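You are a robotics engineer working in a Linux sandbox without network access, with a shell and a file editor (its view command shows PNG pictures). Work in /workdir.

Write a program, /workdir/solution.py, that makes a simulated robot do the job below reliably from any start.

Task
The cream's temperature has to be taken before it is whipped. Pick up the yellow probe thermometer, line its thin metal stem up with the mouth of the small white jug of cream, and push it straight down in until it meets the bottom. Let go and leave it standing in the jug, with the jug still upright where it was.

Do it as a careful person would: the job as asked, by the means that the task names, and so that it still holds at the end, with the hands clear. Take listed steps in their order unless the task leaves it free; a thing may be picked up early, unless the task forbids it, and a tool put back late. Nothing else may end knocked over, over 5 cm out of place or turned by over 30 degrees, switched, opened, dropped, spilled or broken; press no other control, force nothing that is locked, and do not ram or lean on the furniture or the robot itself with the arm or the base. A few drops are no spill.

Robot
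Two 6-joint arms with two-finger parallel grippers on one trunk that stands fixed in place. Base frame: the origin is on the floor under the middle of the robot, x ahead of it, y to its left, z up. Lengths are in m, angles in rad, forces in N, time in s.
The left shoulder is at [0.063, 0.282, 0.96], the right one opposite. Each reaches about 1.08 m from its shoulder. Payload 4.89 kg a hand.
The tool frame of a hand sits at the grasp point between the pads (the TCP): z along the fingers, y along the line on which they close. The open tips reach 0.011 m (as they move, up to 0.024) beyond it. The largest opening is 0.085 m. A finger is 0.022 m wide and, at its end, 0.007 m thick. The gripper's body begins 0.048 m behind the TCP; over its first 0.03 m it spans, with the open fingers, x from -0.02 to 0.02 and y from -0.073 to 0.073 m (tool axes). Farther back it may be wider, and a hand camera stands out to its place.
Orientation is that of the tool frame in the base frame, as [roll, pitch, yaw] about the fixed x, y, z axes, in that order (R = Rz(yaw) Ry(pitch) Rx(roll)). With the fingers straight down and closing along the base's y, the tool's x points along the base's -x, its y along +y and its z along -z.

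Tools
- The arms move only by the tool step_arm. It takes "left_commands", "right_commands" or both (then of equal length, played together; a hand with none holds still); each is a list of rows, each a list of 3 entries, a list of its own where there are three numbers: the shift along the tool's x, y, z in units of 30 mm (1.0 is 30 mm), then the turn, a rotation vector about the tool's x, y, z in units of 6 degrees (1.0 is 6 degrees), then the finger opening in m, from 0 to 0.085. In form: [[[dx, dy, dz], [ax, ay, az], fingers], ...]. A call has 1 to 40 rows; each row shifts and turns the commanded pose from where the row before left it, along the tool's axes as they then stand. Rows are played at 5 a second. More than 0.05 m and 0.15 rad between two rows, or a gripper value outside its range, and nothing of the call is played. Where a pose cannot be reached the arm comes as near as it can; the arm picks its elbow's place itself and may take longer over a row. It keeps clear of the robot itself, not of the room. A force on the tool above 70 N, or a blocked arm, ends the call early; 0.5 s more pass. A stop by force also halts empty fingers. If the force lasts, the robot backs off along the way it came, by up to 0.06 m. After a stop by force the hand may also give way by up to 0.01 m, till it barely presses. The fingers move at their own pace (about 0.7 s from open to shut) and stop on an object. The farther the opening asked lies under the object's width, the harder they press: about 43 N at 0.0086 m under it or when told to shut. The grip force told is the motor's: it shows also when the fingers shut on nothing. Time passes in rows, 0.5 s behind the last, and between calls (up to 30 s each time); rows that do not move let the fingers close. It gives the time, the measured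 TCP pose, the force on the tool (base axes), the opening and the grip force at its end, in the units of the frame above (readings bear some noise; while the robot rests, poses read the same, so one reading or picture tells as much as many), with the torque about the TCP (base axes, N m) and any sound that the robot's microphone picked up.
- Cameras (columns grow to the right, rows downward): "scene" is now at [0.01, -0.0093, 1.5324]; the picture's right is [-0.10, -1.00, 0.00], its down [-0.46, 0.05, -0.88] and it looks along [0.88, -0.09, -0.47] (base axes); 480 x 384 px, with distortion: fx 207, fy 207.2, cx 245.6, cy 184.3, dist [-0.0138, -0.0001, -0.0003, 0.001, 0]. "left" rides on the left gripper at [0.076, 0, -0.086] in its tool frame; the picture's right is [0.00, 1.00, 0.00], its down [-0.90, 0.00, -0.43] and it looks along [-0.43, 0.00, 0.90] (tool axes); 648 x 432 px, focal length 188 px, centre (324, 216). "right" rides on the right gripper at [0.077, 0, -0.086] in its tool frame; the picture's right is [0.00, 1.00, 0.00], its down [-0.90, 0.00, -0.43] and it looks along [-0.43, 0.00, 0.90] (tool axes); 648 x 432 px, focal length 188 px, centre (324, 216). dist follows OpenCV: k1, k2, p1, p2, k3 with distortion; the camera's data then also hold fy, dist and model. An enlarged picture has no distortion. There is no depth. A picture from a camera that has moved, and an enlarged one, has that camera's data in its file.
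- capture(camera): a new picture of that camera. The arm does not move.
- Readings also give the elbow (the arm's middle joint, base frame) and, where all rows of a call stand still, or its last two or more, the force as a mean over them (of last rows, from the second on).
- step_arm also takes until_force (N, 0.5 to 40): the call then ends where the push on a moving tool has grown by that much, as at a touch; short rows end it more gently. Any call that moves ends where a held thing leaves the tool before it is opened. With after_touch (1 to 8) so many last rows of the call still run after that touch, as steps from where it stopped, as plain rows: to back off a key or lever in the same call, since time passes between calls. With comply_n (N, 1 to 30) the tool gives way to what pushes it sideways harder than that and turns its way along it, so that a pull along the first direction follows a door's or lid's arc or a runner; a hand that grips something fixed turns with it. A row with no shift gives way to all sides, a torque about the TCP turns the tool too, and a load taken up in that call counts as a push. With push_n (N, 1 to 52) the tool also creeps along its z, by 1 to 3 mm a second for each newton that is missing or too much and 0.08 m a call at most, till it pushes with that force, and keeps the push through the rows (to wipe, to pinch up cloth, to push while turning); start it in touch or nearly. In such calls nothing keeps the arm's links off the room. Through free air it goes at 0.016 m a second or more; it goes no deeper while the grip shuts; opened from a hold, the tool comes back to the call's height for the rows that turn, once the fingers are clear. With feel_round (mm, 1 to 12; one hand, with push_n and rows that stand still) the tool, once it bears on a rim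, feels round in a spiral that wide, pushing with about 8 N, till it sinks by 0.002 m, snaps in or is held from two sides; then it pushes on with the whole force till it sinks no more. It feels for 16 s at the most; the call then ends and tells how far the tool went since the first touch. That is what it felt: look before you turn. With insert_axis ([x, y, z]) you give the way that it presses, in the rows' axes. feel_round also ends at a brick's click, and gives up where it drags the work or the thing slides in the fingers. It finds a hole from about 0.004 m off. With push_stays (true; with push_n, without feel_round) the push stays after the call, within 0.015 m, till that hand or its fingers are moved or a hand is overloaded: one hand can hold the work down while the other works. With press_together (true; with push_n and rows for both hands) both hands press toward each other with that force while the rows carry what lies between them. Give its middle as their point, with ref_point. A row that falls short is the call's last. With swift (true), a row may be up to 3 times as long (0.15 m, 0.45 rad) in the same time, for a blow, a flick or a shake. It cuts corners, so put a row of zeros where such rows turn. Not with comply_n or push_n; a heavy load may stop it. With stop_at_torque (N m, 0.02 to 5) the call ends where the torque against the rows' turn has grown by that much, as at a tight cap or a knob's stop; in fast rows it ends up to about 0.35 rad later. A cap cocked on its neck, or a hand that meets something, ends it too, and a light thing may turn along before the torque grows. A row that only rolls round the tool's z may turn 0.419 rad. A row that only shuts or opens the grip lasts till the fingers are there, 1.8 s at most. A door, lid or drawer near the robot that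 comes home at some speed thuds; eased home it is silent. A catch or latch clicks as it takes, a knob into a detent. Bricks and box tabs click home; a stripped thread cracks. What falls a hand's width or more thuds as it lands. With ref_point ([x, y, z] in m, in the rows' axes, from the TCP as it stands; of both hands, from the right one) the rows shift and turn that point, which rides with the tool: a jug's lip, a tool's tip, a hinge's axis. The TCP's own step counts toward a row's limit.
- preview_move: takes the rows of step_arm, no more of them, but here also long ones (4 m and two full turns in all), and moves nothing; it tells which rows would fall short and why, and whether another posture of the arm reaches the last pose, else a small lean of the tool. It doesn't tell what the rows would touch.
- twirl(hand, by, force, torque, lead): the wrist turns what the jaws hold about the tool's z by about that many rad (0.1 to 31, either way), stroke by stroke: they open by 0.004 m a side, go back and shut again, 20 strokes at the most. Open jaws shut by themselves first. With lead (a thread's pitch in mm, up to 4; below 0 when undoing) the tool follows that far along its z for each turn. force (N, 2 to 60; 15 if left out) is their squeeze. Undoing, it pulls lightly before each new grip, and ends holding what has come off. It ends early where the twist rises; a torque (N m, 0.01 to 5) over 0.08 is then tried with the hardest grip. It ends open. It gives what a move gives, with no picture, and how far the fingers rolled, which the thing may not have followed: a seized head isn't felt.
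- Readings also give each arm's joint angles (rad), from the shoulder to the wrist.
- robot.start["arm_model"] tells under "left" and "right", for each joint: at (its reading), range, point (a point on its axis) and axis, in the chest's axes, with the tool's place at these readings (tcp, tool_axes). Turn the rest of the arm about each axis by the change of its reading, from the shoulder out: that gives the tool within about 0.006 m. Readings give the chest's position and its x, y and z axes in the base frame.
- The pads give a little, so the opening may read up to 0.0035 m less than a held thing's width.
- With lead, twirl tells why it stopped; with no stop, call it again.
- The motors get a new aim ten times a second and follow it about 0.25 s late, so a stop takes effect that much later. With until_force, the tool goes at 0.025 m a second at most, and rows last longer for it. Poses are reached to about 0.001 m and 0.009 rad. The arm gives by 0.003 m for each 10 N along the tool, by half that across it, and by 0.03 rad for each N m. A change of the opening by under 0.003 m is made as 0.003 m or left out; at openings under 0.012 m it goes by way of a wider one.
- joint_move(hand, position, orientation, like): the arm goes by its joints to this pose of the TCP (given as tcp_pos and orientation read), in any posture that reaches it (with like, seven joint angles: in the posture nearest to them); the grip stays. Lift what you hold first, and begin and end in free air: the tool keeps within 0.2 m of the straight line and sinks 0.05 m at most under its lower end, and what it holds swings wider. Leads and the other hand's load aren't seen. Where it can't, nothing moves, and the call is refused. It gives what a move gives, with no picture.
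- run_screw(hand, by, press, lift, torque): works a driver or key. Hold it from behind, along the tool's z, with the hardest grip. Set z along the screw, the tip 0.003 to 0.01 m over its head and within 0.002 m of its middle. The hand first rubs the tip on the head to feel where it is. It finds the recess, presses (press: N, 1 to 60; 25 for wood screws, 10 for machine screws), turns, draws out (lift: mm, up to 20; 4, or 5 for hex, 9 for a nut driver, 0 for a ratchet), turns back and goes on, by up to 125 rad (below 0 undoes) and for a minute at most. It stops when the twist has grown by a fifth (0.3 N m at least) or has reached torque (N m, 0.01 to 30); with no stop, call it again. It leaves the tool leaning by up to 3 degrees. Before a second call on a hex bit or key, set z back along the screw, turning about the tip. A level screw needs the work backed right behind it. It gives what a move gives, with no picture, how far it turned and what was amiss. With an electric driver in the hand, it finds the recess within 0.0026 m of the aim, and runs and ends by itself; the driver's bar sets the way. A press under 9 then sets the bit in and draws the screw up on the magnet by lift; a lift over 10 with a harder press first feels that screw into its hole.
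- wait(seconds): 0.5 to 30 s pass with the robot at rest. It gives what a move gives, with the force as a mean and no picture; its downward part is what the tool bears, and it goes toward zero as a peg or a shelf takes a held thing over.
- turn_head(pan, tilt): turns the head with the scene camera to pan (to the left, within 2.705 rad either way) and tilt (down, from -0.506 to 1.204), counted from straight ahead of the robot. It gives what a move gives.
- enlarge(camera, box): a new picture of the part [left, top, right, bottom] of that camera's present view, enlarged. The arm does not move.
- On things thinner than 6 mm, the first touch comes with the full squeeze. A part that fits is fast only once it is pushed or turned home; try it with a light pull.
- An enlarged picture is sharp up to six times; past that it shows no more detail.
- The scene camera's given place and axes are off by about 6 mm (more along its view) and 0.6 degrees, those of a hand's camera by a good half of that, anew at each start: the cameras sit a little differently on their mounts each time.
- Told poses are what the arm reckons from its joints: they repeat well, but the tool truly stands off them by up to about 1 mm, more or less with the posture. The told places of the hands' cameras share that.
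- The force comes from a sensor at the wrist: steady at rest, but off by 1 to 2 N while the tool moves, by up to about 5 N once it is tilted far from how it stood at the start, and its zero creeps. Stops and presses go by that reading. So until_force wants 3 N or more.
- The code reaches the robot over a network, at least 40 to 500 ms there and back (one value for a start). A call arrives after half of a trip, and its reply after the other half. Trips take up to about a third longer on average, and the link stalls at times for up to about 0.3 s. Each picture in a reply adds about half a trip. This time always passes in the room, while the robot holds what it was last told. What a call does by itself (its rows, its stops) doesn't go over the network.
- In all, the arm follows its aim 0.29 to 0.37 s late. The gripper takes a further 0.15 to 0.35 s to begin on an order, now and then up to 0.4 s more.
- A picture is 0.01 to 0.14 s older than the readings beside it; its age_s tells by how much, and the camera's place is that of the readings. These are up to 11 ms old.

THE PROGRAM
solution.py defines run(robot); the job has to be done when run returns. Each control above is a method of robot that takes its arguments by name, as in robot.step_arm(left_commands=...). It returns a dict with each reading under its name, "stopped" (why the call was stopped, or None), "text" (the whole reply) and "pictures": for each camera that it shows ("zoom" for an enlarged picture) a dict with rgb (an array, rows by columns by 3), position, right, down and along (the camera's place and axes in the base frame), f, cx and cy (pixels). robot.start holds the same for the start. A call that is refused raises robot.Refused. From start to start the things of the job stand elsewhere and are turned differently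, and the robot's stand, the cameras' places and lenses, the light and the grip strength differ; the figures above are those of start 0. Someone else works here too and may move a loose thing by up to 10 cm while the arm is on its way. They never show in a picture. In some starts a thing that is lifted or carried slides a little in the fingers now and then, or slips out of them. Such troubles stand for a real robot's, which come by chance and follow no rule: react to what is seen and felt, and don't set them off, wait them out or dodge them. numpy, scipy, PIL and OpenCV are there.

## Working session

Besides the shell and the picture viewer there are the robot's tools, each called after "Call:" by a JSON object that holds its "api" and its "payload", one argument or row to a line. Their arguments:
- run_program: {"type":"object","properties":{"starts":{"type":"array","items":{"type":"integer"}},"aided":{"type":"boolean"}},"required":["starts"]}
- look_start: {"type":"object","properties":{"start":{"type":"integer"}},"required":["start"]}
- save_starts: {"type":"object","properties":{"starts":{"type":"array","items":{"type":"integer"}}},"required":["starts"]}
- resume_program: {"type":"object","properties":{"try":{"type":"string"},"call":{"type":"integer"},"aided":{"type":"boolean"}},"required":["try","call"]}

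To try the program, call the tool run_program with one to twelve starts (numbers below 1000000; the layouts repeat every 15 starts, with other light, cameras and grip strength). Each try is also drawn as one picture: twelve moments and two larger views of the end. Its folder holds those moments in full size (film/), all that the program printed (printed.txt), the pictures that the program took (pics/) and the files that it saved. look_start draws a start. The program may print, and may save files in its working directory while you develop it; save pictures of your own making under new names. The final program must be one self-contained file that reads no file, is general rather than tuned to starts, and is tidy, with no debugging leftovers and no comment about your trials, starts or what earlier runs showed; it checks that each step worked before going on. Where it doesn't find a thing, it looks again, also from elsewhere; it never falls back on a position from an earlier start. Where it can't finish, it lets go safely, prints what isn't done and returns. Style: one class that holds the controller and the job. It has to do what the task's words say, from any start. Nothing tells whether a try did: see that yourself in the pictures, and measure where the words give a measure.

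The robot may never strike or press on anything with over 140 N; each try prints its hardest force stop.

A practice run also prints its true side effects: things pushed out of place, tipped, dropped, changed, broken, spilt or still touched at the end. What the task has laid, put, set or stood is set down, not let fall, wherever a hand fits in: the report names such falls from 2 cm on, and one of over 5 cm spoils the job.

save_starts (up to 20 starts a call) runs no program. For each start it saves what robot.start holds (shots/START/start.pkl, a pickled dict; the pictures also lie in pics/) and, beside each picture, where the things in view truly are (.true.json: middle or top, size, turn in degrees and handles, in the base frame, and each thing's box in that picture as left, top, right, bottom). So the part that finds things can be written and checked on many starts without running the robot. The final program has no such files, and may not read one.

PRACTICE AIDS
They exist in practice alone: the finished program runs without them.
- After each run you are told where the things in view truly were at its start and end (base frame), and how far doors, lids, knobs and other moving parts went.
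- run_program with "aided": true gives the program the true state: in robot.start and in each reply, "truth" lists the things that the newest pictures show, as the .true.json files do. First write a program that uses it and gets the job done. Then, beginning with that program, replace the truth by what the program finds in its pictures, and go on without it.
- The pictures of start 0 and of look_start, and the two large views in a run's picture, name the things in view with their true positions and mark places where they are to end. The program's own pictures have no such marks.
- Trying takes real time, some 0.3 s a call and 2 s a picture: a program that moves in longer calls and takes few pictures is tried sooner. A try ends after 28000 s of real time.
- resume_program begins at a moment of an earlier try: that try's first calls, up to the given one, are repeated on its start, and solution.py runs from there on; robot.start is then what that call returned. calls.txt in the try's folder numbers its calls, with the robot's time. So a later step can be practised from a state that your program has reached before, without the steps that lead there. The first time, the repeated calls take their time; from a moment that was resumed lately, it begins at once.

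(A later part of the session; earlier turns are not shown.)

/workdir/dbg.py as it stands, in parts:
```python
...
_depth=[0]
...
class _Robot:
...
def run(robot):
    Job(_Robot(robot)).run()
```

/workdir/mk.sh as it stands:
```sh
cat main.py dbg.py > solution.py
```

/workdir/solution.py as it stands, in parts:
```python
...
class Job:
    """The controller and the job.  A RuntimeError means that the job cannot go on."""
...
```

```bash
cd /workdir && sed -n 780,1118p main.py; cat dbg.py; cat lg.sh
```

```text
    def usable_grasps(self, grips, awkward):
        """(hand, grip) for those of the grips that can take the thermometer where it lies, the best first."""
        options = []
        for hand in HANDS:
            ease = self.grasp_ease(hand, self.probe, grips)
            merit = np.minimum(ease, 0.8) - awkward + self.whim(len(grips))
            options += [(m, hand, grip) for m, e, grip in zip(merit, ease, grips) if e > USABLE]
        return [option[1:] for option in sorted(options, key=lambda option: -option[0])]

    def whim(self, count=None):
        """Chance added to merits after missed grasps, so that the same miss isn't made again and again."""
        return self.random.normal(0, 0.1 * self.misses, count)

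    def plan_lay_down(self, hand, grip, finals):
        """A free place on the counter where this grip can lay the thermometer and a final one can take it."""
        x, y, heading = np.meshgrid(self.front() + np.arange(0.02, 0.2, 0.04), np.arange(-0.2, 0.31, 0.05),
                                    np.radians(np.arange(0, 360, 15.0)))
        places = self.lying(x.ravel(), y.ravel(), heading.ravel())
        spine = carry(places, self.spine())
        room = self.clearance(spine, 0.015, self.columns()).min(-1)
        places = places[(room > 0.04) & (spine[..., 0].min(-1) > self.front() - 0.02)]
        merit = self.grasp_ease(hand, places, grip)
        places, merit = places[merit > USABLE], merit[merit > USABLE]
        if not len(places):
            return -9.0, None
        if finals:
            onward = [(self.grasp_ease(taker, places, final), worth) for worth, taker, final in finals]
            merit = np.minimum(merit, np.max([np.where(e > USABLE, np.minimum(e, w), -9.0) for e, w in onward], 0))
        held = self.probe if self.holder is None else self.tool(hand) @ grip
        merit = (merit - 0.3 * np.linalg.norm(places[:, :3, 3] - held[:3, 3], axis=1)
                 + 0.05 * places[:, :3, 0] @ held[:3, 0])
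        return merit.max(), places[merit.argmax()]

    def plan_grasp(self):
        """(hand, grip, to_jug) for a grasp of the handle, or None.

        A grasp that doesn't lead to the jug serves to lay the thermometer at a handier place.
        """
        finals = self.final_grips()
        if not finals:
            raise RuntimeError("no hand reaches the jug")
        if self.is_in_jug(self.probe):
            return self.plan_grasp_in_jug(finals)
        direct = [(min(ease, worth) + self.whim(), hand, grip) for worth, hand, grip in finals
                  for ease in [self.grasp_ease(hand, self.probe, grip)] if ease > USABLE]
        if direct:
            return max(direct, key=lambda option: option[0])[1:] + (True,)
        for rolls in ((0,), (-20, -10, 10, 20)):
            for hand, grip in self.usable_grasps(*self.grips((-0.035, -0.012, 0.012, 0.035), rolls))[:8]:
                if self.plan_lay_down(hand, grip, finals)[0] > -5:
                    return hand, grip, False
        return None

    def plan_drag(self):
        """(hand, grip, shift) to draw the thermometer by its stem to where its handle is easier to take."""
        shifts = (level(np.radians(np.arange(0, 360, 15.0))) * np.array([0.05, 0.1, 0.15, 0.2])[:, None, None])
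        shifts = shifts.reshape(-1, 3)
        ways = shifted(self.probe, np.linspace(0, 1, 7)[:, None, None] * shifts)
        room = self.clearance(carry(ways, self.spine()), 0.012, self.columns())
        free = ((room > np.minimum(room[0] - 0.001, 0.015)).all((0, 2))
                & (ways[-1, :, 0, 3] > min(self.front(), self.probe[0, 3])))
        shifts, ways = shifts[free], ways[:, free]
        onward, _ = self.grips((-0.012, 0.012), (0,), tilts=range(-40, 41, 20))
        gain = np.max([self.grasp_ease(hand, ways[-1][:, None], onward).max(-1) for hand in HANDS], 0)
        gain = np.minimum(gain, 0.8) - np.linalg.norm(shifts, axis=1)
        options = []
        for hand, grip in self.usable_grasps(*self.grips((0.09, 0.13, 0.175), (-20, -10, 0, 10, 20), (-1,)))[:10]:
            usable = self.grasp_ease(hand, ways[::2], grip).min(0) > USABLE
            options += [(g - 0.02 * len(options) ** 0.5, hand, grip, by) for g, by in zip(gain[usable], shifts[usable])]
        if not options:
            raise RuntimeError("no hand reaches the thermometer")
        return max(options, key=lambda option: option[0])[1:]

    def plan_grasp_in_jug(self, finals):
        """Take the resting thermometer by whichever faces suit: it turns freely on its tip."""
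        toward = np.arctan2(-self.probe[1, 0], -self.probe[0, 0])
        headings = np.radians(np.arange(90, 271, 7.5))
        options = []
        for worth, hand, grip in finals:
            way = [self.leaning(headings, toward, share) @ np.linalg.inv(grip) for share in (1.0, 0.5, 0.0)]
            ease = self.work_ease(hand, backed(way[0], STAND_OFF), *way, shifted(way[-1], (JUG[1] + HOVER) * UP))
            options += [(min(e, worth), hand, grip, h) for e, h in zip(ease, headings) if e > USABLE]
        if not options:
            raise RuntimeError("the thermometer stands in the jug unpressed, and no hand reaches it")
        _, hand, grip, heading = max(options, key=lambda option: option[0])
        self.probe = self.leaning(heading, toward)
        return hand, grip, True

    # ------------------------------------------------------------------ the steps of the job

    def probe_view(self, hand):
        return self.view(hand, carry(self.probe, corners([0.02, 0.0, 0.0], [0.15, 0.12, 0.0])))

    def close_on(self, hand, grip):
        """Shut the fingers on the thermometer.  False, with the hand drawn back, if it isn't where it was thought."""
        in_jug, self.probe_seen = self.is_in_jug(self.probe), False
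        self.park(HANDS[hand == "left"])
        self.fingers[hand] = AJAR
        arrived = self.travel(hand, backed(self.probe @ np.linalg.inv(grip), STAND_OFF))
        seen = self.find_probe(self.probe_view(hand)) if arrived else None
        if seen is None:
            return False
        axis, face = seen[:3, 0], self.probe[:3, 2]
        thought, self.probe = self.probe, frame(axis, unit(face - (face @ axis) * axis + 1e-9), seen[:3, 3])
        if not near(thought, self.probe, 0.025, 12) or self.grasp_ease(hand, self.probe, grip) < USABLE / 2:
            self.probe, self.probe_seen = seen, True
            return False
        goal = self.probe @ np.linalg.inv(grip)
        self.straight(hand, backed(goal, STAND_OFF - 0.01))
        if (self.straight(hand, backed(goal, 0.0 if in_jug else 0.005), 0.006, until_force=TOUCH)
                and (in_jug or self.feel_counter(hand, goal))
                and self.patch_at(self.probe_view(hand), self.probe, mirrored=not in_jug)[1] > 0.6):
            self.set_fingers(hand, SHUT)
            return True
        self.straight(hand, backed(self.tool(hand), STAND_OFF))
        return False

    def pick_up(self, hand, grip):
        """Grasp the handle and lift the thermometer.  False if it isn't held in the end."""
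        if self.close_on(hand, grip):
            in_jug = self.is_in_jug(self.probe)
            if self.learn_grip(hand, in_jug):
                self.probe = None
                return self.lift_out() if in_jug else self.lift()
            self.let_go(hand, self.probe)
        self.misses += not self.probe_seen
        return False

    def drag_clear(self):
        hand, grip, by = self.plan_drag()
        if self.close_on(hand, grip):
            self.straight(hand, shifted(self.tool(hand), by + 0.001 * UP), 0.005, until_force=2 * TOUCH)
            self.let_go(hand, self.tool(hand) @ grip)
        else:
            self.misses += not self.probe_seen

    def feel_counter(self, hand, goal):
        """Touch the counter with the open fingers and rise by what they will reach down in shutting."""
        if self.straight(hand, shifted(goal, -0.016 * UP), 0.002, until_force=TOUCH):
            return False
        height = self.tool(hand)[2, 3] - goal[2, 3] + 0.0055 - 0.0115 * abs(goal[2, 1])
        return abs(height) < 0.008 and self.straight(hand, shifted(goal, height * UP), 0.004)

    def learn_grip(self, hand, in_jug):
        """Note how the handle sits between the shut pads.  False if it isn't there.

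        On the counter its pose is known better than the camera can tell, so the camera is set by it.
        """
        grip = np.linalg.inv(self.tool(hand)) @ self.probe
        axis = unit(grip[:3, 0] * [1, 0, 1])
        self.grip = frame(axis, unit(np.cross(axis, grip[:3, 1])), grip[:3, 3] * [1, 0, 1])
        self.holder, self.hand_fix = hand, np.eye(4)
        seen = self.seen_grip() if self.holding() else None
        if seen is None or not near(self.grip, seen, 0.025, 12):
            return False
        if in_jug:
            self.grip = seen
        else:
            self.hand_fix = self.grip @ np.linalg.inv(seen)
        return True

    def lift(self):
        self.straight(self.holder, shifted(self.tool(self.holder), STAND_OFF * UP), 0.012)
        return self.check_grip()

    def lift_out(self):
        """Turn the resting thermometer upright on its tip and draw it out of the jug."""
        hand, held = self.holder, self.tool(self.holder) @ self.grip
        toward = np.arctan2(-held[1, 0], -held[0, 0])
        face = Rotation.from_rotvec(-REST_LEAN * level(toward + np.pi / 2)).apply(held[:3, 2])
        heading = np.arctan2(face[1], face[0])
        way = [shifted(self.leaning(heading, toward, share), 0.004 * UP) for share in np.linspace(0.95, 0, 16)]
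        self.play(hand, np.array(way) @ np.linalg.inv(self.grip))
        if self.check_grip():
            self.straight(hand, shifted(self.tool(hand), (JUG[1] + HOVER - 0.01) * UP), 0.012)
        return self.holder is not None and self.check_grip()

    def lay_down(self, finals):
        """Lay the held thermometer on the counter, where one of the final grips can take it."""
        hand = self.holder
        for _ in range(3):
            merit, place = self.plan_lay_down(hand, self.grip, finals)
            if merit < -5:
                merit, place = self.plan_lay_down(hand, self.grip, None)
            if place is None:
                return
            arrived = self.travel(hand, shifted(place @ np.linalg.inv(self.grip), STAND_OFF * UP))
            if not self.check_grip():
                return
            if arrived:
                break
        else:
            return
        self.straight(hand, shifted(place @ np.linalg.inv(self.grip), 0.02 * UP), 0.012)
        if not self.check_grip():
            return
        goal = place @ np.linalg.inv(self.grip)
        self.straight(hand, shifted(goal, 0.012 * UP), 0.005)
        self.straight(hand, shifted(goal, -0.012 * UP), 0.002, until_force=TOUCH)
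        self.let_go(hand, place)

    def let_go(self, hand, place):
        self.holder, self.grip, self.probe = None, None, place
        for opening in (HANDLE_WIDTH + 0.004, HANDLE_WIDTH + 0.01, AJAR):
            self.set_fingers(hand, opening)
        self.straight(hand, backed(self.tool(hand), STAND_OFF), 0.01)

    def line_up(self):
        """Hold the stem upright over the mouth of the jug, as the head sees it now.  Gives the heading."""
        hand, heading = self.holder, None
        for _ in range(8):
            seen = self.jug_from_head()
            if seen is not None and np.linalg.norm(seen - self.jug) > 0.006:
                self.jug, heading = seen, None
            if heading is not None:
                goal = self.upright(self.jug + HOVER * UP, heading)
                off = carry(self.tool(hand) @ self.grip, self.spine()) - carry(goal, self.spine())
                if np.linalg.norm(off, axis=1).max() < 0.004:
                    return heading
            merit, heading, _ = self.plan_push(hand, self.grip)
            if merit < -5:
                return None
            self.travel(hand, self.upright(self.jug + HOVER * UP, heading) @ np.linalg.inv(self.grip))
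            if not self.check_grip():
                return None
        return None

    def tip(self):
        return carry(self.tool(self.holder) @ self.grip, self.spine())[-1]

    def push_in(self):
        """Push the upright thermometer straight down till it meets something.  True if that is the jug's bottom."""
        hand, top = self.holder, self.tool(self.holder)
        depth = HOVER + JUG[1] - JUG_FLOOR
        if self.straight(hand, shifted(top, (0.015 - depth) * UP), 0.008, until_force=TOUCH):
            touched = not self.straight(hand, shifted(top, (-0.012 - depth) * UP), 0.002, until_force=TOUCH)
        else:
            touched = True
        if not self.check_grip():
            return False
        sunk = self.counter + JUG_FLOOR - self.tip()[2]
        if touched and abs(sunk) < 0.012:
            self.hand_fix = shifted(np.eye(4), -sunk * self.grip[:3, 0]) @ self.hand_fix
            self.grip = shifted(self.grip, -sunk * self.grip[:3, 0])
            mouth = np.array([*self.tip()[:2], self.jug[2]])
            picture = self.view(hand, corners(mouth, [0.06, 0.06, 0.0]))
            rim, share = self.find_rim(picture, JUG, mouth, [0.027, 0.027, 0.0])
            if share > 0.3:
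                if np.linalg.norm(rim - self.jug) > 0.012:
                    self.jug = rim
                seat = self.tool(hand)
                return self.play(hand, [shifted(seat, -by * UP) for by in (0.001, 0.002, 0.003, 0.003, 0.0015, 0.0)])
        self.straight(hand, top, 0.012)
        self.check_grip()
        return False

    def rest_on_rim(self, heading):
        """With the tip on the bottom, ease the stem against the rim and let go."""
        hand = self.holder
        merit, _, toward = self.plan_push(hand, self.grip, np.array([heading]))
        if merit < -5:
            self.straight(hand, shifted(self.tool(hand), (JUG[1] + HOVER) * UP), 0.012)
            return False
        tip = self.tip() - 0.0005 * UP
        way = np.array([self.leaning(heading, toward, share, tip) for share in np.linspace(0, 1, 25)[1:]])
        self.straight(hand, way[0] @ np.linalg.inv(self.grip), 0.005)
        if not self.play(hand, way[1:] @ np.linalg.inv(self.grip)) or not self.holding():
            self.check_grip()
            return False
        self.let_go(hand, way[-1])
        self.left_standing = way[-1]
        return True

    def put_in_jug(self):
        for _ in range(3):
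            heading = self.line_up()
            if heading is not None and self.push_in():
                return self.rest_on_rim(heading)
            if heading is None or self.holder is None:
                break
        return False

    def take_stock(self):
        """Find the jug and the thermometer anew.  True if the job is seen to be done."""
        left_at = self.jug
        picture = self.survey()
        if left_at is None or self.jug is None or np.linalg.norm(self.jug - left_at) > 0.015:
            self.measure_jug(picture)
        else:
            self.jug = left_at
        if self.left_standing is None or self.probe is None or not self.is_in_jug(self.probe):
            self.measure_probe()
        if self.left_standing is None or not self.is_in_jug(self.probe):
            self.left_standing = None
            return False
        if np.linalg.norm(self.jug - left_at) > 0.03:
            raise RuntimeError("the thermometer stands in the jug, but the jug has moved")
        return True

    def work(self):
        self.now = self.robot.turn_head(pan=0.0, tilt=0.58)
        for hand in HANDS:
            self.straight(hand, self.rest_pose(hand), 0.03)
        for _ in range(16):
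            if not self.probe_seen and self.take_stock():
                return
            plan = self.plan_grasp()
            if plan is None:
                self.drag_clear()
            elif self.pick_up(*plan[:2]) and plan[2]:
                self.put_in_jug()
            if self.holder is not None:
                self.lay_down(self.final_grips())
            if self.holder is not None:
                raise RuntimeError("no free place was found to lay the thermometer down")
        raise RuntimeError("too many attempts failed")

    def run(self):
        try:
            self.work()
            trouble = None
        except (RuntimeError, self.robot.Refused) as error:
            trouble = error
        try:
            if self.holder is not None:
                self.lay_down(None)
            for hand in HANDS:
                if hand != self.holder:
                    self.park(hand)
        except (RuntimeError, self.robot.Refused) as error:
            trouble = trouble or error
        if trouble is None:
            print("Done: the thermometer stands on the bottom of the jug, resting against its rim.")
        else:
            print(f"Not done: the thermometer was not left standing in the jug as asked ({trouble}).")


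def run(robot):
    Job(robot).run()


# ======== DEBUG (development only)
import functools, time as _time
np.set_printoptions(precision=4, suppress=True, linewidth=200)
_depth=[0]
def _fmt(v):
    if isinstance(v,np.ndarray):
        if v.shape==(4,4):
            return 'P[%.4f %.4f %.4f|x %.3f %.3f %.3f|z %.2f %.2f %.2f]'%(*v[:3,3],*v[:3,0],*v[:3,2])
        if v.size<8: return str(v)
        return 'arr%s'%(v.shape,)
    if isinstance(v,dict): return 'pic'
    if isinstance(v,(tuple,list)): return '('+', '.join(_fmt(x) for x in v[:6])+')'
    if isinstance(v,(float,np.floating)): return '%.4f'%v
    if callable(v): return 'fn'
    return str(v)
def _truth(rep):
    t=rep.get('truth') if isinstance(rep,dict) else None
    if not t: return ''
    t=t['things'] if isinstance(t,dict) else t
    out=[]
    for th in t:
        if th['name']=='probe thermometer':
            out.append('TH %s yaw %s tilt %s ft %s'%(th['centre'],th.get('yaw'),th.get('tilt'),th.get('foot_top_z')))
        if th['name']=='cream jug':
            out.append('JUG %s'%(th['top'],))
    return ' ; '.join(out)
class _Robot:
    def __init__(s,r): s._r=r; s.n=0; s.start=r.start; s.Refused=r.Refused
    def __getattr__(s,name):
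        f=getattr(s._r,name)
        def g(**k):
            s.n+=1
            rep=f(**k)
            pad='  '*_depth[0]
            if name=='step_arm':
                h='left' if 'left_commands' in k else 'right'
                print(pad+'#%d t=%.1f %s %d rows -> %s F%s op %.4f %s'%(s.n,rep['time'],h,len(k[h+'_commands']),np.array(rep[h+'_tcp_pos']),np.round(rep[h+'_contact_force'],1),rep[h+'_opening'],('STOP '+str(rep['stopped'])[:90]) if rep['stopped'] else ''), *[l[:120] for l in rep['text'].split('\n') if 'sound' in l.lower() or 'short' in l.lower()])
            else:
                print(pad+'#%d %s %s %s'%(s.n,name,k,_truth(rep)))
            return rep
        return g
def _wrap(name):
    f=getattr(Job,name)
    @functools.wraps(f)
    def g(self,*a,**k):
        big=name in _BIG
        if big: print('  '*_depth[0]+'> '+name,_fmt(a)); _depth[0]+=1
        t=_time.process_time()
        try: r=f(self,*a,**k)
        finally:
            if big: _depth[0]-=1
        dt=_time.process_time()-t
        print('  '*_depth[0]+'< '+name,'' if big else _fmt([x for x in a if not isinstance(x,dict)][:2]) if name in _ARGS else '','=',_fmt(r),('(%.1fs)'%dt if dt>0.7 else ''),('grip '+_fmt(self.grip)) if name in('check_grip','learn_grip') else '')
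        return r
    setattr(Job,name,g)
_BIG=[n for n in 'survey measure_jug measure_probe pick_up lay_down line_up push_in rest_on_rim lift_out set_down'.split() if hasattr(Job,n)]
_ARGS=['find_rim','travel']
for _n in _BIG+[n for n in 'find_rim find_lying find_leaning stem_sign seen_grip check_grip learn_grip feel_counter plan_grasp travel plan_lean'.split() if hasattr(Job,n)]: _wrap(_n)
def run(robot):
    Job(_Robot(robot)).run()
grep -v "enlarge {'camera': 'scene'\|find_leaning\|< travel.*True" $1/printed.txt | sed -E "s/'box': \[[^]]*\]//; s/STOP stopped in row ([0-9]+) \((left|right) hand\): the force on the tool changed.*/TOUCH\1/; s/\{'camera': '(left|right)', \}/\1/" | cut -c1-${2:-190}
```

```bash
cd /workdir && sed -i "s/'survey measure_jug measure_probe pick_up lay_down line_up push_in rest_on_rim lift_out set_down'/'take_stock measure_jug measure_probe pick_up drag_clear lay_down line_up push_in rest_on_rim lift_out set_down'/" dbg.py && cat >> dbg.py <<'EOF'
EOF
# make the debug output go to a file (short replies)
python3 - <<'EOF'
s=open('/workdir/dbg.py').read()
if '_LOG' not in s:
    s=s.replace("_depth=[0]","_depth=[0]\n_LOG=[]\n_print=print\ndef _dprint(*a): _LOG.append(' '.join(str(x) for x in a))")
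    s=s.replace("print(pad","_dprint(pad").replace("if big: print(","if big: _dprint(").replace("        print('  '*_depth[0]+'< '","        _dprint('  '*_depth[0]+'< '")
    s=s.replace("def run(robot):\n    Job(_Robot(robot)).run()","def run(robot):\n    r=_Robot(robot)\n    try:\n        Job(r).run()\n    finally:\n        open('log.txt','w').write('\\n'.join(_LOG)+'\\n')\n        print('calls',r.n,'picks',sum('> pick_up' in l for l in _LOG),'drags',sum('> drag_clear' in l for l in _LOG),'lays',sum('> lay_down' in l for l in _LOG),'pushes',sum('> push_in' in l for l in _LOG))")
    open('/workdir/dbg.py','w').write(s)
EOF
sed -i 's#\$1/printed.txt#$(find $1 -name log.txt)#' lg.sh; sh mk.sh; python3 -c "import ast;ast.parse(open('solution.py').read())"; tail -12 solution.py
```

```text
        return r
    setattr(Job,name,g)
_BIG=[n for n in 'take_stock measure_jug measure_probe pick_up drag_clear lay_down line_up push_in rest_on_rim lift_out set_down'.split() if hasattr(Job,n)]
_ARGS=['find_rim','travel']
for _n in _BIG+[n for n in 'find_rim find_lying find_leaning stem_sign seen_grip check_grip learn_grip feel_counter plan_grasp travel plan_lean'.split() if hasattr(Job,n)]: _wrap(_n)
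def run(robot):
    r=_Robot(robot)
    try:
        Job(r).run()
    finally:
        open('log.txt','w').write('\n'.join(_LOG)+'\n')
        print('calls',r.n,'picks',sum('> pick_up' in l for l in _LOG),'drags',sum('> drag_clear' in l for l in _LOG),'lays',sum('> lay_down' in l for l in _LOG),'pushes',sum('> push_in' in l for l in _LOG))
```

Call:
{"api": "run_program", "payload": {
  "starts": [1,12,2,3,6,7],
  "aided": true
}}

```text
start 1: the program ran to its end; ended at 146 s after 82 calls; force stops 0; side effects: none; picture: runs/021_start1/film.png
truly, at the start (base frame, m): probe thermometer middle [0.902, 0.005, 0.882], turned 175.0 degrees; cream jug top [0.801, 0.14, 0.874], turned 137.0 degrees; jug of cream middle [0.818, 0.124, 0.925], turned 137.0 degrees; whipper bowl middle [0.893, -0.493, 0.969], turned -90.0 degrees
truly, at the end (base frame, m): probe thermometer middle [0.814, 0.176, 0.982], turned -112.0 degrees; cream jug top [0.8, 0.138, 0.874], turned 137.0 degrees
truly, parts that move: cream whipper whisk turns from 0 (shut) to 360 (open) degrees: 0 at the start, 0 to 0 on the way, 0 at the end
Done: the thermometer stands on the bottom of the jug, resting against its rim.
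calls 82 picks 2 drags 0 lays 1 pushes 1

start 12: the program ran to its end; ended at 169 s after 86 calls; force stops 0; side effects: none; picture: runs/021_start12/film.png
truly, at the start (base frame, m): probe thermometer middle [0.851, -0.276, 0.882], turned 158.0 degrees; cream jug top [0.86, 0.163, 0.874], turned -139.0 degrees; jug of cream middle [0.877, 0.178, 0.925], turned -139.0 degrees; whipper bowl middle [0.843, -0.493, 0.969], turned -90.0 degrees
truly, at the end (base frame, m): probe thermometer middle [0.833, 0.194, 0.982], turned -53.0 degrees; cream whipper whisk middle [0.801, -0.478, 1.192], turned to 0.0 degrees (shut 0.0, open 360.0)
truly, parts that move: cream whipper whisk turns from 0 (shut) to 360 (open) degrees: 0 at the start, 0 to 0 on the way, 0 at the end; cream whipper head turns from 0 (shut) to 55 (open) degrees: 55 at the start, 55 to 55 on the way, 55 at the end
Done: the thermometer stands on the bottom of the jug, resting against its rim.
calls 86 picks 2 drags 0 lays 1 pushes 1

start 2: the program ran to its end; ended at 106 s after 53 calls; force stops 0; side effects: none; picture: runs/021_start2/film.png
truly, at the start (base frame, m): probe thermometer middle [0.761, -0.113, 0.882], turned -125.0 degrees; cream jug top [0.704, 0.249, 0.874], turned 147.0 degrees; jug of cream middle [0.723, 0.236, 0.925], turned 147.0 degrees; sugar dredger middle [0.908, -0.15, 0.917], turned -90.0 degrees; cream whipper whisk middle [0.751, -0.528, 1.192], turned to 0.0 degrees (shut 0.0, open 360.0)
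truly, at the end (base frame, m): probe thermometer middle [0.718, 0.281, 0.982], turned -113.0 degrees; cream jug top [0.702, 0.244, 0.874], turned 147.0 degrees; cream whipper whisk middle [0.751, -0.528, 1.192], turned to 0.0 degrees (shut 0.0, open 360.0)
truly, parts that move: cream whipper whisk turns from 0 (shut) to 360 (open) degrees: 0 at the start, 0 to 0 on the way, 0 at the end
Done: the thermometer stands on the bottom of the jug, resting against its rim.
calls 53 picks 1 drags 0 lays 0 pushes 1

start 3: the program ran to its end; ended at 85 s after 49 calls; force stops 0; side effects: none; picture: runs/021_start3/film.png
truly, at the start (base frame, m): probe thermometer middle [0.755, -0.072, 0.882], turned -86.0 degrees; jug of cream middle [0.872, 0.147, 0.925], turned -107.0 degrees
truly, at the end (base frame, m): probe thermometer middle [0.887, 0.144, 0.981], turned -136.0 degrees; cream jug top [0.858, 0.116, 0.874], turned -106.0 degrees
Done: the thermometer stands on the bottom of the jug, resting against its rim.
calls 49 picks 1 drags 0 lays 0 pushes 1

start 6: the program ran to its end; ended at 86 s after 49 calls; force stops 0; side effects: none; picture: runs/021_start6/film.png
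truly, at the start (base frame, m): probe thermometer middle [0.935, -0.229, 0.882], turned -57.0 degrees; cream jug top [0.786, 0.258, 0.874], turned -134.0 degrees; jug of cream middle [0.802, 0.274, 0.925], turned -134.0 degrees; cream whipper whisk middle [0.851, -0.478, 1.192], turned to 0.0 degrees (shut 0.0, open 360.0)
truly, at the end (base frame, m): probe thermometer middle [0.762, 0.288, 0.983], turned -42.0 degrees; cream jug top [0.788, 0.256, 0.874], turned -134.0 degrees
truly, parts that move: cream whipper whisk turns from 0 (shut) to 360 (open) degrees: 0 at the start, 0 to 0 on the way, 0 at the end; cream whipper head turns from 0 (shut) to 55 (open) degrees: 55 at the start, 55 to 55 on the way, 55 at the end
Done: the thermometer stands on the bottom of the jug, resting against its rim.
calls 49 picks 1 drags 0 lays 0 pushes 1

start 7: the program ran to its end; ended at 154 s after 81 calls; force stops 0; side effects: none; picture: runs/021_start7/film.png
truly, at the start (base frame, m): probe thermometer middle [0.79, 0.155, 0.882], turned -115.0 degrees; cream jug top [0.966, 0.21, 0.874], turned -52.0 degrees
truly, at the end (base frame, m): probe thermometer middle [1.001, 0.207, 0.983], turned 173.0 degrees; cream jug top [0.961, 0.211, 0.874], turned -52.0 degrees; cream whipper whisk middle [0.801, -0.428, 1.192], turned to 0.0 degrees (shut 0.0, open 360.0)
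truly, parts that move: cream whipper whisk turns from 0 (shut) to 360 (open) degrees: 0 at the start, 0 to 0 on the way, 0 at the end
Done: the thermometer stands on the bottom of the jug, resting against its rim.
calls 81 picks 2 drags 0 lays 1 pushes 1
```

Call:
{"api": "run_program", "payload": {
  "starts": [8,9,11,13,14,0,4,5,10],
  "aided": true
}}

```text
start 8: the program ran to its end; ended at 82 s after 48 calls; force stops 0; side effects: none; picture: runs/022_start8/film.png
truly, at the start (base frame, m): probe thermometer middle [0.788, 0.184, 0.882], turned 132.0 degrees; cream jug top [0.958, 0.396, 0.874], turned -26.0 degrees
truly, at the end (base frame, m): probe thermometer middle [0.996, 0.392, 0.983], turned 172.0 degrees; cream jug top [0.957, 0.396, 0.874], turned -26.0 degrees
Done: the thermometer stands on the bottom of the jug, resting against its rim.
calls 48 picks 1 drags 0 lays 0 pushes 1

start 9: the program ran to its end; ended at 173 s after 99 calls; force stops 0; side effects: none; picture: runs/022_start9/film.png
truly, at the start (base frame, m): probe thermometer middle [0.857, -0.195, 0.882], turned -40.0 degrees; cream jug top [0.773, 0.039, 0.874], turned 93.0 degrees; cream whipper whisk middle [0.801, -0.428, 1.192], turned to 0.0 degrees (shut 0.0, open 360.0); jug of cream middle [0.774, 0.016, 0.925], turned 93.0 degrees; whipper bowl middle [0.843, -0.443, 0.969], turned -90.0 degrees
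truly, at the end (base frame, m): probe thermometer middle [0.805, 0.052, 0.982], turned -157.0 degrees; cream jug top [0.768, 0.037, 0.874], turned 93.0 degrees; cream whipper whisk middle [0.801, -0.428, 1.192], turned to 0.0 degrees (shut 0.0, open 360.0)
truly, parts that move: cream whipper whisk turns from 0 (shut) to 360 (open) degrees: 0 at the start, 0 to 0 on the way, 0 at the end; cream whipper head turns from 0 (shut) to 55 (open) degrees: 55 at the start, 55 to 55 on the way, 55 at the end
Done: the thermometer stands on the bottom of the jug, resting against its rim.
calls 99 picks 3 drags 0 lays 1 pushes 1

start 11: the program ran to its end; ended at 181 s after 98 calls; force stops 0; side effects: none; picture: runs/022_start11/film.png
truly, at the start (base frame, m): probe thermometer middle [0.837, -0.09, 0.882], turned -144.0 degrees; cream jug top [1.013, 0.143, 0.874], turned -121.0 degrees; cream whipper whisk middle [0.801, -0.428, 1.192], turned to 0.0 degrees (shut 0.0, open 360.0)
truly, at the end (base frame, m): probe thermometer middle [1.013, 0.184, 0.983], turned -100.0 degrees; cream jug top [1.013, 0.142, 0.874], turned -121.0 degrees; cream whipper whisk middle [0.801, -0.428, 1.192], turned to 0.0 degrees (shut 0.0, open 360.0)
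truly, parts that move: cream whipper whisk turns from 0 (shut) to 360 (open) degrees: 0 at the start, 0 to 0 on the way, 0 at the end
Done: the thermometer stands on the bottom of the jug, resting against its rim.
calls 98 picks 3 drags 0 lays 1 pushes 1

start 13: the program ran to its end; ended at 133 s after 65 calls; force stops 0; side effects: none; picture: runs/022_start13/film.png
truly, at the start (base frame, m): probe thermometer middle [0.864, -0.105, 0.882], turned -14.0 degrees; cream jug top [1.04, 0.272, 0.874], turned 144.0 degrees; cream whipper whisk middle [0.801, -0.478, 1.192], turned to 0.0 degrees (shut 0.0, open 360.0)
truly, at the end (base frame, m): probe thermometer middle [1.071, 0.249, 0.981], turned 144.0 degrees; cream jug top [1.039, 0.273, 0.874], turned 144.0 degrees; cream whipper whisk middle [0.801, -0.478, 1.192], turned to 0.0 degrees (shut 0.0, open 360.0)
truly, parts that move: cream whipper whisk turns from 0 (shut) to 360 (open) degrees: 0 at the start, 0 to 0 on the way, 0 at the end
Done: the thermometer stands on the bottom of the jug, resting against its rim.
calls 65 picks 2 drags 0 lays 0 pushes 1

start 14: the program ran to its end; ended at 197 s after 96 calls; force stops 0; side effects: none; picture: runs/022_start14/film.png
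truly, at the start (base frame, m): probe thermometer middle [0.84, -0.276, 0.882], turned 17.0 degrees; cream jug top [1.091, 0.298, 0.874], turned 161.0 degrees; cream whipper whisk middle [0.851, -0.478, 1.192], turned to 0.0 degrees (shut 0.0, open 360.0); whipper bowl middle [0.893, -0.493, 0.969], turned -90.0 degrees; cream whipper middle [0.945, -0.512, 0.987], turned -110.0 degrees
truly, at the end (base frame, m): probe thermometer middle [1.086, 0.258, 0.983], turned 88.0 degrees; cream jug top [1.091, 0.298, 0.874], turned 162.0 degrees
truly, parts that move: cream whipper whisk turns from 0 (shut) to 360 (open) degrees: 0 at the start, 0 to 0 on the way, 0 at the end; cream whipper head turns from 0 (shut) to 55 (open) degrees: 55 at the start, 55 to 55 on the way, 55 at the end
Done: the thermometer stands on the bottom of the jug, resting against its rim.
calls 96 picks 2 drags 0 lays 1 pushes 1

start 0: the program ran to its end; ended at 82 s after 49 calls; force stops 0; side effects: none; picture: runs/022_start0/film.png
truly, at the start (base frame, m): probe thermometer middle [0.811, -0.224, 0.882], turned -122.0 degrees; cream jug top [0.7, 0.273, 0.874], turned -122.0 degrees; cream whipper whisk middle [0.801, -0.478, 1.192], turned to 0.0 degrees (shut 0.0, open 360.0); jug of cream middle [0.712, 0.292, 0.925], turned -122.0 degrees; whipper bowl middle [0.843, -0.493, 0.969], turned -90.0 degrees
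truly, at the end (base frame, m): probe thermometer middle [0.724, 0.305, 0.982], turned -126.0 degrees; cream jug top [0.7, 0.273, 0.874], turned -122.0 degrees; cream whipper whisk middle [0.801, -0.478, 1.192], turned to 0.0 degrees (shut 0.0, open 360.0)
truly, parts that move: cream whipper whisk turns from 0 (shut) to 360 (open) degrees: 0 at the start, 0 to 0 on the way, 0 at the end; cream whipper head turns from 0 (shut) to 55 (open) degrees: 55 at the start, 55 to 55 on the way, 55 at the end
Done: the thermometer stands on the bottom of the jug, resting against its rim.
calls 49 picks 1 drags 0 lays 0 pushes 1

start 4: the program ran to its end; ended at 178 s after 115 calls; force stops 0; side effects: none; picture: runs/022_start4/film.png
truly, at the start (base frame, m): probe thermometer middle [0.857, 0.043, 0.882], turned 108.0 degrees; cream jug top [0.799, 0.291, 0.874], turned 28.0 degrees; jug of cream middle [0.779, 0.28, 0.925], turned 28.0 degrees
truly, at the end (base frame, m): probe thermometer middle [0.795, 0.253, 0.982], turned 79.0 degrees; cream jug top [0.8, 0.293, 0.874], turned 28.0 degrees; cream whipper whisk middle [0.751, -0.478, 1.192], turned to 0.0 degrees (shut 0.0, open 360.0)
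truly, parts that move: cream whipper whisk turns from 0 (shut) to 360 (open) degrees: 0 at the start, 0 to 0 on the way, 0 at the end
Done: the thermometer stands on the bottom of the jug, resting against its rim.
calls 115 picks 3 drags 0 lays 1 pushes 1

start 5: the program ran to its end; ended at 139 s after 81 calls; force stops 0; side effects: none; picture: runs/022_start5/film.png
truly, at the start (base frame, m): probe thermometer middle [0.945, -0.091, 0.882], turned -63.0 degrees; jug of cream middle [0.756, 0.008, 0.925], turned -131.0 degrees
truly, at the end (base frame, m): probe thermometer middle [0.754, -0.047, 0.981], turned 109.0 degrees; cream jug top [0.741, -0.009, 0.874], turned -131.0 degrees
truly, parts that move: cream whipper whisk turns from 0 (shut) to 360 (open) degrees: 0 at the start, 0 to 0 on the way, 0 at the end
Done: the thermometer stands on the bottom of the jug, resting against its rim.
calls 81 picks 2 drags 0 lays 1 pushes 1

start 10: the program ran to its end; ended at 145 s after 79 calls; force stops 0; side effects: none; picture: runs/022_start10/film.png
truly, at the start (base frame, m): probe thermometer middle [0.772, -0.211, 0.882], turned -14.0 degrees; cream jug top [0.867, 0.072, 0.874], turned 152.0 degrees; cream whipper whisk middle [0.801, -0.478, 1.192], turned to 0.0 degrees (shut 0.0, open 360.0); whipper bowl middle [0.843, -0.493, 0.969], turned -90.0 degrees; jug of cream middle [0.887, 0.061, 0.925], turned 152.0 degrees; cream whipper middle [0.895, -0.512, 0.987], turned -110.0 degrees; cream whipper head middle [0.972, -0.54, 1.239], turned to 55.0 degrees (shut 0.0, open 55.0)
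truly, at the end (base frame, m): probe thermometer middle [0.873, 0.035, 0.982], turned 94.0 degrees; cream jug top [0.867, 0.075, 0.874], turned 152.0 degrees; cream whipper whisk middle [0.801, -0.478, 1.192], turned to 0.0 degrees (shut 0.0, open 360.0)
truly, parts that move: cream whipper whisk turns from 0 (shut) to 360 (open) degrees: 0 at the start, 0 to 0 on the way, 0 at the end; cream whipper head turns from 0 (shut) to 55 (open) degrees: 55 at the start, 55 to 55 on the way, 55 at the end
Done: the thermometer stands on the bottom of the jug, resting against its rim.
calls 79 picks 2 drags 0 lays 0 pushes 1
```

View /workdir/runs/021_start12/film.png

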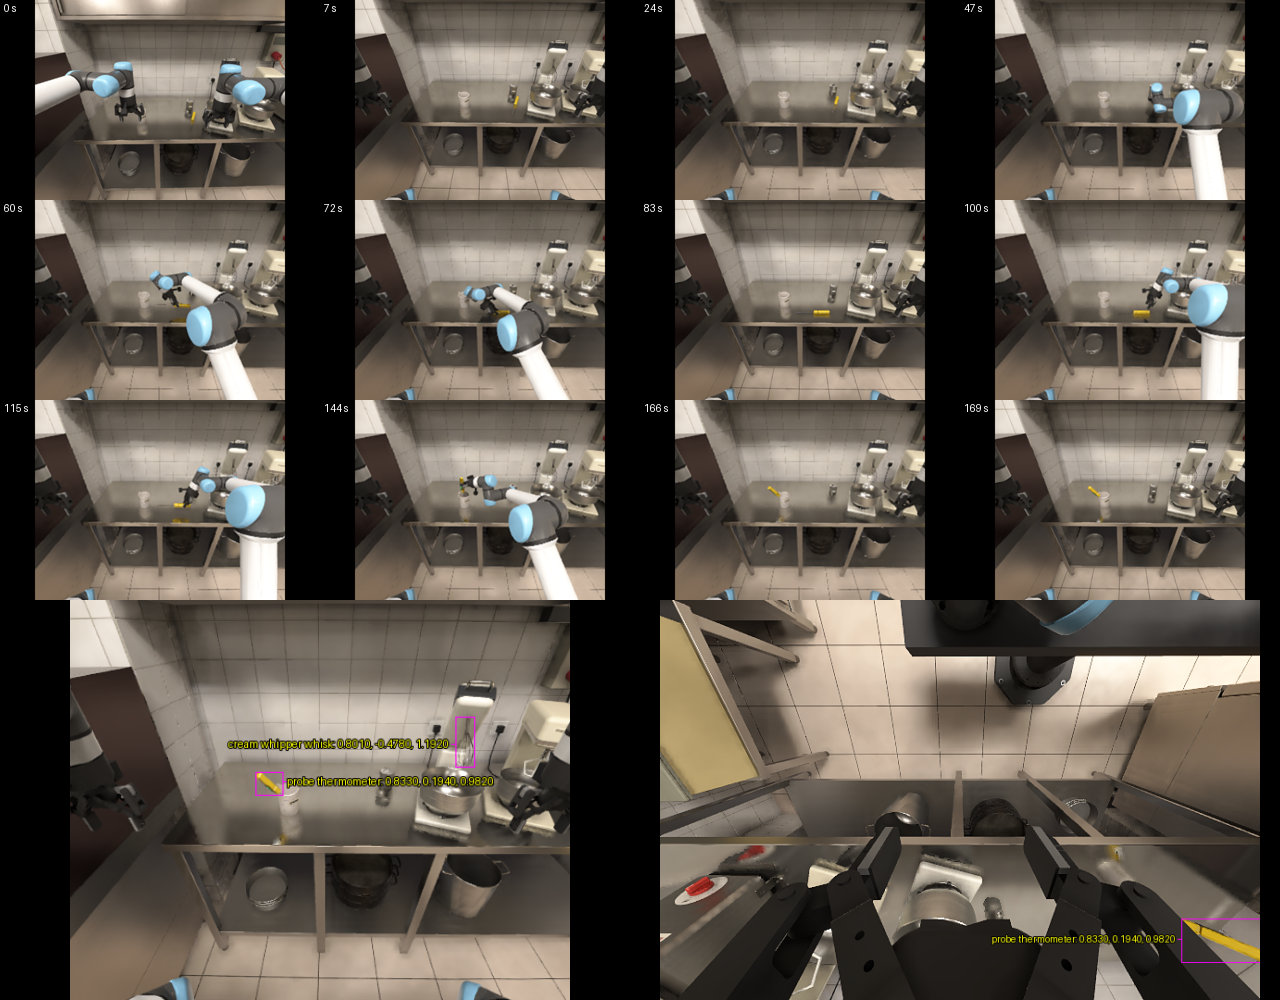

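```bash
cd /workdir && ls runs && ls *.py && for d in runs/0{0,1}*; do echo "== $d: $(ls $d | tr '\n' ' ')"; tail -n 4 $d/printed.txt | cut -c1-200; done 2>/dev/null | head -150
```

```text
002_start0
003_start0
004_start0
005_start0
006_start0
007_start0
008_start0
009_start0
010_start0
011_start0
012_start0
013_start0
014_start0
015_start0
016_start0
016_start1
016_start10
016_start11
016_start2
016_start3
016_start4
016_start5
016_start6
016_start7
016_start8
016_start9
017_start12
017_start13
017_start14
018_start0
019_start0
019_start10
019_start4
020_start0
020_start1
020_start10
020_start12
020_start4
020_start5
021_start1
021_start12
021_start2
021_start3
021_start6
021_start7
022_start0
022_start10
022_start11
022_start13
022_start14
022_start4
022_start5
022_start8
022_start9
cover.py
dbg.py
det.py
ed.py
exp1.py
h2.py
htest.py
kin.py
main.py
main_v1.py
main_v2.py
meas.py
mkexp.py
mkexp2.py
mkexp3.py
mont.py
plan_test.py
solution.py
summ.py
t1.py
t2.py
tri.py
ytest.py
== runs/002_start0: calls.txt film film.png pics printed.txt solution.py 
right_elbow: [0.3531, -0.3671, 1.264]
chest position: [-0.0, -0.0, 0.9599]
chest axes: [[1.0, 0.0, 0.0], [0.0, 1.0, 0.0], [0.0, 0.0, 1.0]]
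head pan, tilt: [0.002, 0.548]
== runs/003_start0: calls.txt film film.png pics printed.txt solution.py 
  File "solution.py", line 51, in jnt
    n=int(np.ceil(max(np.abs(q1-q0).max()/.08,np.linalg.norm(p-pose(st['r'],h)[0])/.025)))
                             ~~^~~
TypeError: unsupported operand type(s) for -: 'NoneType' and 'float'
== runs/004_start0: calls.txt film film.png pics printed.txt solution.py 
zoom [{'name': 'probe thermometer', 'centre': [0.701, 0.273, 1.004], 'size': [0.26, 0.024, 0.024], 'yaw': -116.0, 'tilt': 90, 'foot_top_z': [0.874, 1.134]}, {'name': 'jug of cream', 'centre': [0.712, 
end 46.9 None [0.6001, 0.1839, 1.0743] [-0.419, 1.571, 0.309] [2.7, -0.1, -1.1] 0.0851 0.2 [0.651, 0.764, 0.0, 1.651, 3.986, 1.494, 0.0] []
right {'name': 'probe thermometer', 'centre': [0.701, 0.273, 1.004], 'size': [0.26, 0.024, 0.024], 'yaw': -116.0, 'tilt': 90, 'foot_top_z': [0.874, 1.134]} {'name': 'jug of cream', 'centre': [0.712, 0
zoom [{'name': 'probe thermometer', 'centre': [0.701, 0.273, 1.004], 'size': [0.26, 0.024, 0.024], 'yaw': -116.0, 'tilt': 90, 'foot_top_z': [0.874, 1.134]}, {'name': 'jug of cream', 'centre': [0.712, 
== runs/005_start0: calls.txt film film.png pics printed.txt solution.py 
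zoom [{'name': 'probe thermometer', 'centre': [0.735, 0.293, 0.981], 'size': [0.26, 0.024, 0.024], 'yaw': -151.0, 'tilt': 56, 'foot_top_z': [0.867, 1.096]}, {'name': 'jug of cream', 'centre': [0.711, 
end 61.9 None [0.6255, 0.1785, 1.0758] [2.426, 1.503, -3.135] [3.1, -0.1, -1.0] 0.0851 0.0 [0.62, 0.75, 0.0, 1.623, 3.894, 1.466, 0.04] []
right {'name': 'probe thermometer', 'centre': [0.735, 0.293, 0.981], 'size': [0.26, 0.024, 0.024], 'yaw': -151.0, 'tilt': 56, 'foot_top_z': [0.867, 1.096]} {'name': 'jug of cream', 'centre': [0.711, 0
zoom [{'name': 'probe thermometer', 'centre': [0.735, 0.293, 0.981], 'size': [0.26, 0.024, 0.024], 'yaw': -151.0, 'tilt': 56, 'foot_top_z': [0.867, 1.096]}, {'name': 'jug of cream', 'centre': [0.711, 
== runs/006_start0: calls.txt film film.png pics printed.txt solution.py 
0.001 [0.6901, 0.264, 1.0832] [2.54, 0.06, -1.75] [0.07, -0.14, 0.22] None [0.882, 1.142] 90 []
0.001 [0.69, 0.2641, 1.0839] [2.72, 0.3, -1.82] [0.09, -0.18, 0.17] None [0.882, 1.142] 90 []
0.001 [0.69, 0.264, 1.0848] [2.99, 0.19, -1.86] [0.07, -0.15, 0.26] None [0.883, 1.143] 90 []
0.001 [0.6901, 0.2642, 1.0863] [3.07, 0.41, -1.88] [0.07, -0.14, 0.26] None [0.884, 1.145] 90 []
== runs/007_start0: calls.txt film film.png pics printed.txt solution.py 
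lin [2.6, -0.5, -0.6] 1.0758 [0.736, 0.292, 0.981] -151.0 56 [0.867, 1.096] [0.712, 0.292, 0.925] []
lin [2.3, -0.7, -0.4] 1.0761 [0.736, 0.292, 0.981] -151.0 56 [0.867, 1.096] [0.712, 0.292, 0.925] []
lin [2.7, 0.6, -1.0] 1.0764 [0.736, 0.292, 0.981] -151.0 56 [0.867, 1.096] [0.712, 0.292, 0.925] []
end [2.5, 0.3, -0.8] 1.0766 [0.736, 0.292, 0.981] -151.0 56 [0.867, 1.096] [0.712, 0.292, 0.925] []
== runs/008_start0: calls.txt film film.png pics printed.txt solution.py 
lin [2.2, 0.0, -0.2] 1.0757 [0.756, 0.305, 0.979] -151.0 43 [0.881, 1.077] [0.722, 0.299, 0.927] []
lin [2.3, 0.4, -0.4] 1.0762 [0.735, 0.291, 0.981] -153.0 56 [0.867, 1.096] [0.711, 0.292, 0.925] []
lin [2.4, 0.7, -0.6] 1.0755 [0.735, 0.291, 0.981] -153.0 56 [0.867, 1.096] [0.711, 0.292, 0.925] []
end [2.5, 0.7, -0.6] 1.0756 [0.735, 0.291, 0.981] -153.0 56 [0.867, 1.096] [0.711, 0.292, 0.925] []
== runs/009_start0: calls.txt film film.png pics printed.txt solution.py 
lin [2.2, -0.3, -0.4] 1.0751 [0.7, 0.257, 1.004] 33.0 96 [0.873, 1.134] [0.712, 0.292, 0.925] []
lin [2.5, 0.3, -0.4] 1.0753 [0.689, 0.245, 1.001] 40.0 104 [0.872, 1.13] [0.712, 0.292, 0.925] []
lin [2.6, 1.0, -0.5] 1.0747 [0.677, 0.238, 0.983] 45.0 124 [0.868, 1.097] [0.712, 0.292, 0.925] []
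end [2.6, 0.7, -0.6] 1.0749 [0.678, 0.238, 0.983] 46.0 124 [0.868, 1.097] [0.712, 0.292, 0.925] []
== runs/010_start0: calls.txt film film.png pics printed.txt solution.py 
end [1.7, 0.0, -0.7] 1.0754 [0.732, 0.294, 0.982] -149.0 56 [0.867, 1.097] [0.711, 0.291, 0.925] []
end [2.0, -0.1, -1.2] 1.0754 [0.732, 0.294, 0.982] -149.0 56 [0.867, 1.097] [0.711, 0.291, 0.925] []
end [1.7, 0.2, -0.8] 1.0754 [0.732, 0.294, 0.982] -149.0 56 [0.867, 1.097] [0.711, 0.291, 0.925] []
end [1.9, 0.0, -1.1] 1.0754 [0.732, 0.294, 0.982] -149.0 56 [0.867, 1.097] [0.711, 0.291, 0.925] []
== runs/011_start0: calls.txt film film.png pics printed.txt solution.py 
lin [3.0, -0.5, -0.9] 1.076 [0.731, 0.296, 0.982] -143.0 56 [0.868, 1.097] [0.711, 0.291, 0.925] []
lin [2.6, -0.2, -0.4] 1.0746 [0.731, 0.296, 0.982] -143.0 56 [0.868, 1.097] [0.711, 0.291, 0.925] []
end [2.8, 0.1, -0.7] 1.0746 [0.731, 0.296, 0.982] -143.0 56 [0.868, 1.097] [0.711, 0.291, 0.925] []
end [2.8, -0.3, -0.3] 1.0746 [0.731, 0.296, 0.982] -143.0 56 [0.868, 1.097] [0.711, 0.291, 0.925] []
== runs/012_start0: calls.txt film film.png pics printed.txt solution.py 
  open [0.11 0.07 0.14] -0.3 1.0751 [0.699, 0.275, 1.004] -36.0 90
  shut [0.17 0.11 0.19] -0.4 1.0751 [0.7, 0.273, 1.004] 120.0 90
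set 0 0 [ 0.17 -0.25 -0.11] -0.6 1.0748 [0.7, 0.274, 1.004] 20.0 90
  open [ 0.11 -0.31 -0.12] -0.3 1.0748 [0.886, 0.318, 0.882] -152.0 0
== runs/013_start0: calls.txt film film.png pics printed.txt solution.py 
open [2.5, -0.2, -0.2] [0.674, 0.301, 0.983] -48.0 90 [0.868, 1.097] [0.713, 0.292, 0.925] 0 [0.87, 0.98]
lin [2.5, 0.0, -0.7] [0.674, 0.301, 0.983] -48.0 90 [0.868, 1.097] [0.713, 0.292, 0.925] 0 [0.87, 0.98]
lin [2.9, 0.6, -0.5] [0.674, 0.301, 0.983] -48.0 90 [0.868, 1.097] [0.713, 0.292, 0.925] 0 [0.87, 0.98]
end [3.0, 0.7, -0.6] [0.674, 0.301, 0.983] -48.0 90 [0.868, 1.097] [0.713, 0.292, 0.925] 0 [0.87, 0.98]
== runs/014_start0: calls.txt film film.png pics printed.txt solution.py 
open [1.7, -0.7, -0.6] [0.727, 0.302, 0.983] -140.0 56 [0.868, 1.097] [0.712, 0.292, 0.925] 0 [0.87, 0.98]
lin [1.9, -1.0, -0.9] [0.728, 0.301, 0.982] -142.0 56 [0.868, 1.097] [0.712, 0.292, 0.925] 0 [0.87, 0.98]
lin [1.6, -0.4, -0.4] [0.728, 0.301, 0.982] -142.0 56 [0.868, 1.097] [0.712, 0.292, 0.925] 0 [0.87, 0.98]
end [2.1, -0.3, -0.8] [0.728, 0.301, 0.982] -142.0 56 [0.868, 1.097] [0.712, 0.292, 0.925] 0 [0.87, 0.98]
== runs/015_start0: calls.txt film film.png pics printed.txt solution.py 
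open [2.0, 0.1, -0.8] [0.73, 0.261, 0.982] 151.0 79 [0.866, 1.098] [0.707, 0.297, 0.925] 0 [0.87, 0.98]
lin [2.1, 0.0, -1.0] [0.73, 0.261, 0.982] 151.0 79 [0.866, 1.098] [0.707, 0.297, 0.925] 0 [0.87, 0.98]
lin [2.5, 0.0, -0.4] [0.73, 0.261, 0.982] 151.0 79 [0.866, 1.098] [0.707, 0.297, 0.925] 0 [0.87, 0.98]
end [2.3, -0.1, -0.3] [0.73, 0.261, 0.982] 151.0 79 [0.866, 1.098] [0.707, 0.297, 0.925] 0 [0.87, 0.98]
== runs/016_start0: calls.txt film film.png pics printed.txt solution.py truth.json 
== runs/016_start1: calls.txt film film.png pics printed.txt solution.py truth.json 
== runs/016_start10: calls.txt film film.png pics printed.txt solution.py truth.json 
== runs/016_start11: calls.txt film film.png pics printed.txt solution.py truth.json 
== runs/016_start2: calls.txt film film.png pics printed.txt solution.py truth.json 
== runs/016_start3: calls.txt film film.png pics printed.txt solution.py truth.json 
== runs/016_start4: calls.txt film film.png pics printed.txt solution.py truth.json 
== runs/016_start5: calls.txt film film.png pics printed.txt solution.py truth.json 
== runs/016_start6: calls.txt film film.png pics printed.txt solution.py truth.json 
== runs/016_start7: calls.txt film film.png pics printed.txt solution.py truth.json 
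== runs/016_start8: calls.txt film film.png pics printed.txt solution.py truth.json 
== runs/016_start9: calls.txt film film.png pics printed.txt solution.py truth.json 
== runs/017_start12: calls.txt film film.png pics printed.txt solution.py truth.json 
== runs/017_start13: calls.txt film film.png pics printed.txt solution.py truth.json 
== runs/017_start14: calls.txt film film.png pics printed.txt solution.py truth.json 
== runs/018_start0: calls.txt film film.png pics printed.txt solution.py 
[0.19980161 0.12951346 2.32852093 4.13703555 2.05961892 3.09062604]
None [0.5505, -0.2999, 1.1991]
[ 0.31864284  0.31807671  1.90260699  3.92560143  0.8548369  -3.05326198]
None [0.5493, 0.0505, 1.2505]
== runs/019_start0: calls.txt film film.png pics printed.txt solution.py 
  < find_lying  = (P[0.8454 0.3794 0.8820|x 0.523 0.852 0.000|z 0.00 0.00 1.00], 0.6970)  
  < find_leaning  = (P[0.6449 0.2912 1.0386|x 0.473 -0.270 -0.839|z -0.79 0.29 -0.54], 0.8550)  
< survey  = pic (1.8s) 
Not done: the thermometer was not left standing in the jug as asked (the thermometer stands in the jug, but the jug has moved).
== runs/019_start10: calls.txt film film.png pics printed.txt solution.py 
< pick_up  = False (0.8s) 
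#199 t=475.4 left 37 rows -> [0.381  0.4295 1.2027] F[ 0.  -0.2 -0.1] op 0.0851 
< travel (left, P[0.3800 0.4300 1.2000|x -1.000 0.000 0.000|z -0.00 -0.00 -1.00]) = True  
Not done: the thermometer was not left standing in the jug as asked (too many attempts failed).
== runs/019_start4: calls.txt film film.png pics printed.txt solution.py 
< measure_probe  = None  
#30 t=58.7 right 27 rows -> [ 0.3819 -0.4321  1.1983] F[-0.5  0.4 -0.4] op 0.0852 
< travel (right, P[0.3800 -0.4300 1.2000|x -1.000 0.000 0.000|z -0.00 -0.00 -1.00]) = True  
Not done: the thermometer was not left standing in the jug as asked (no hand reaches the thermometer).
```

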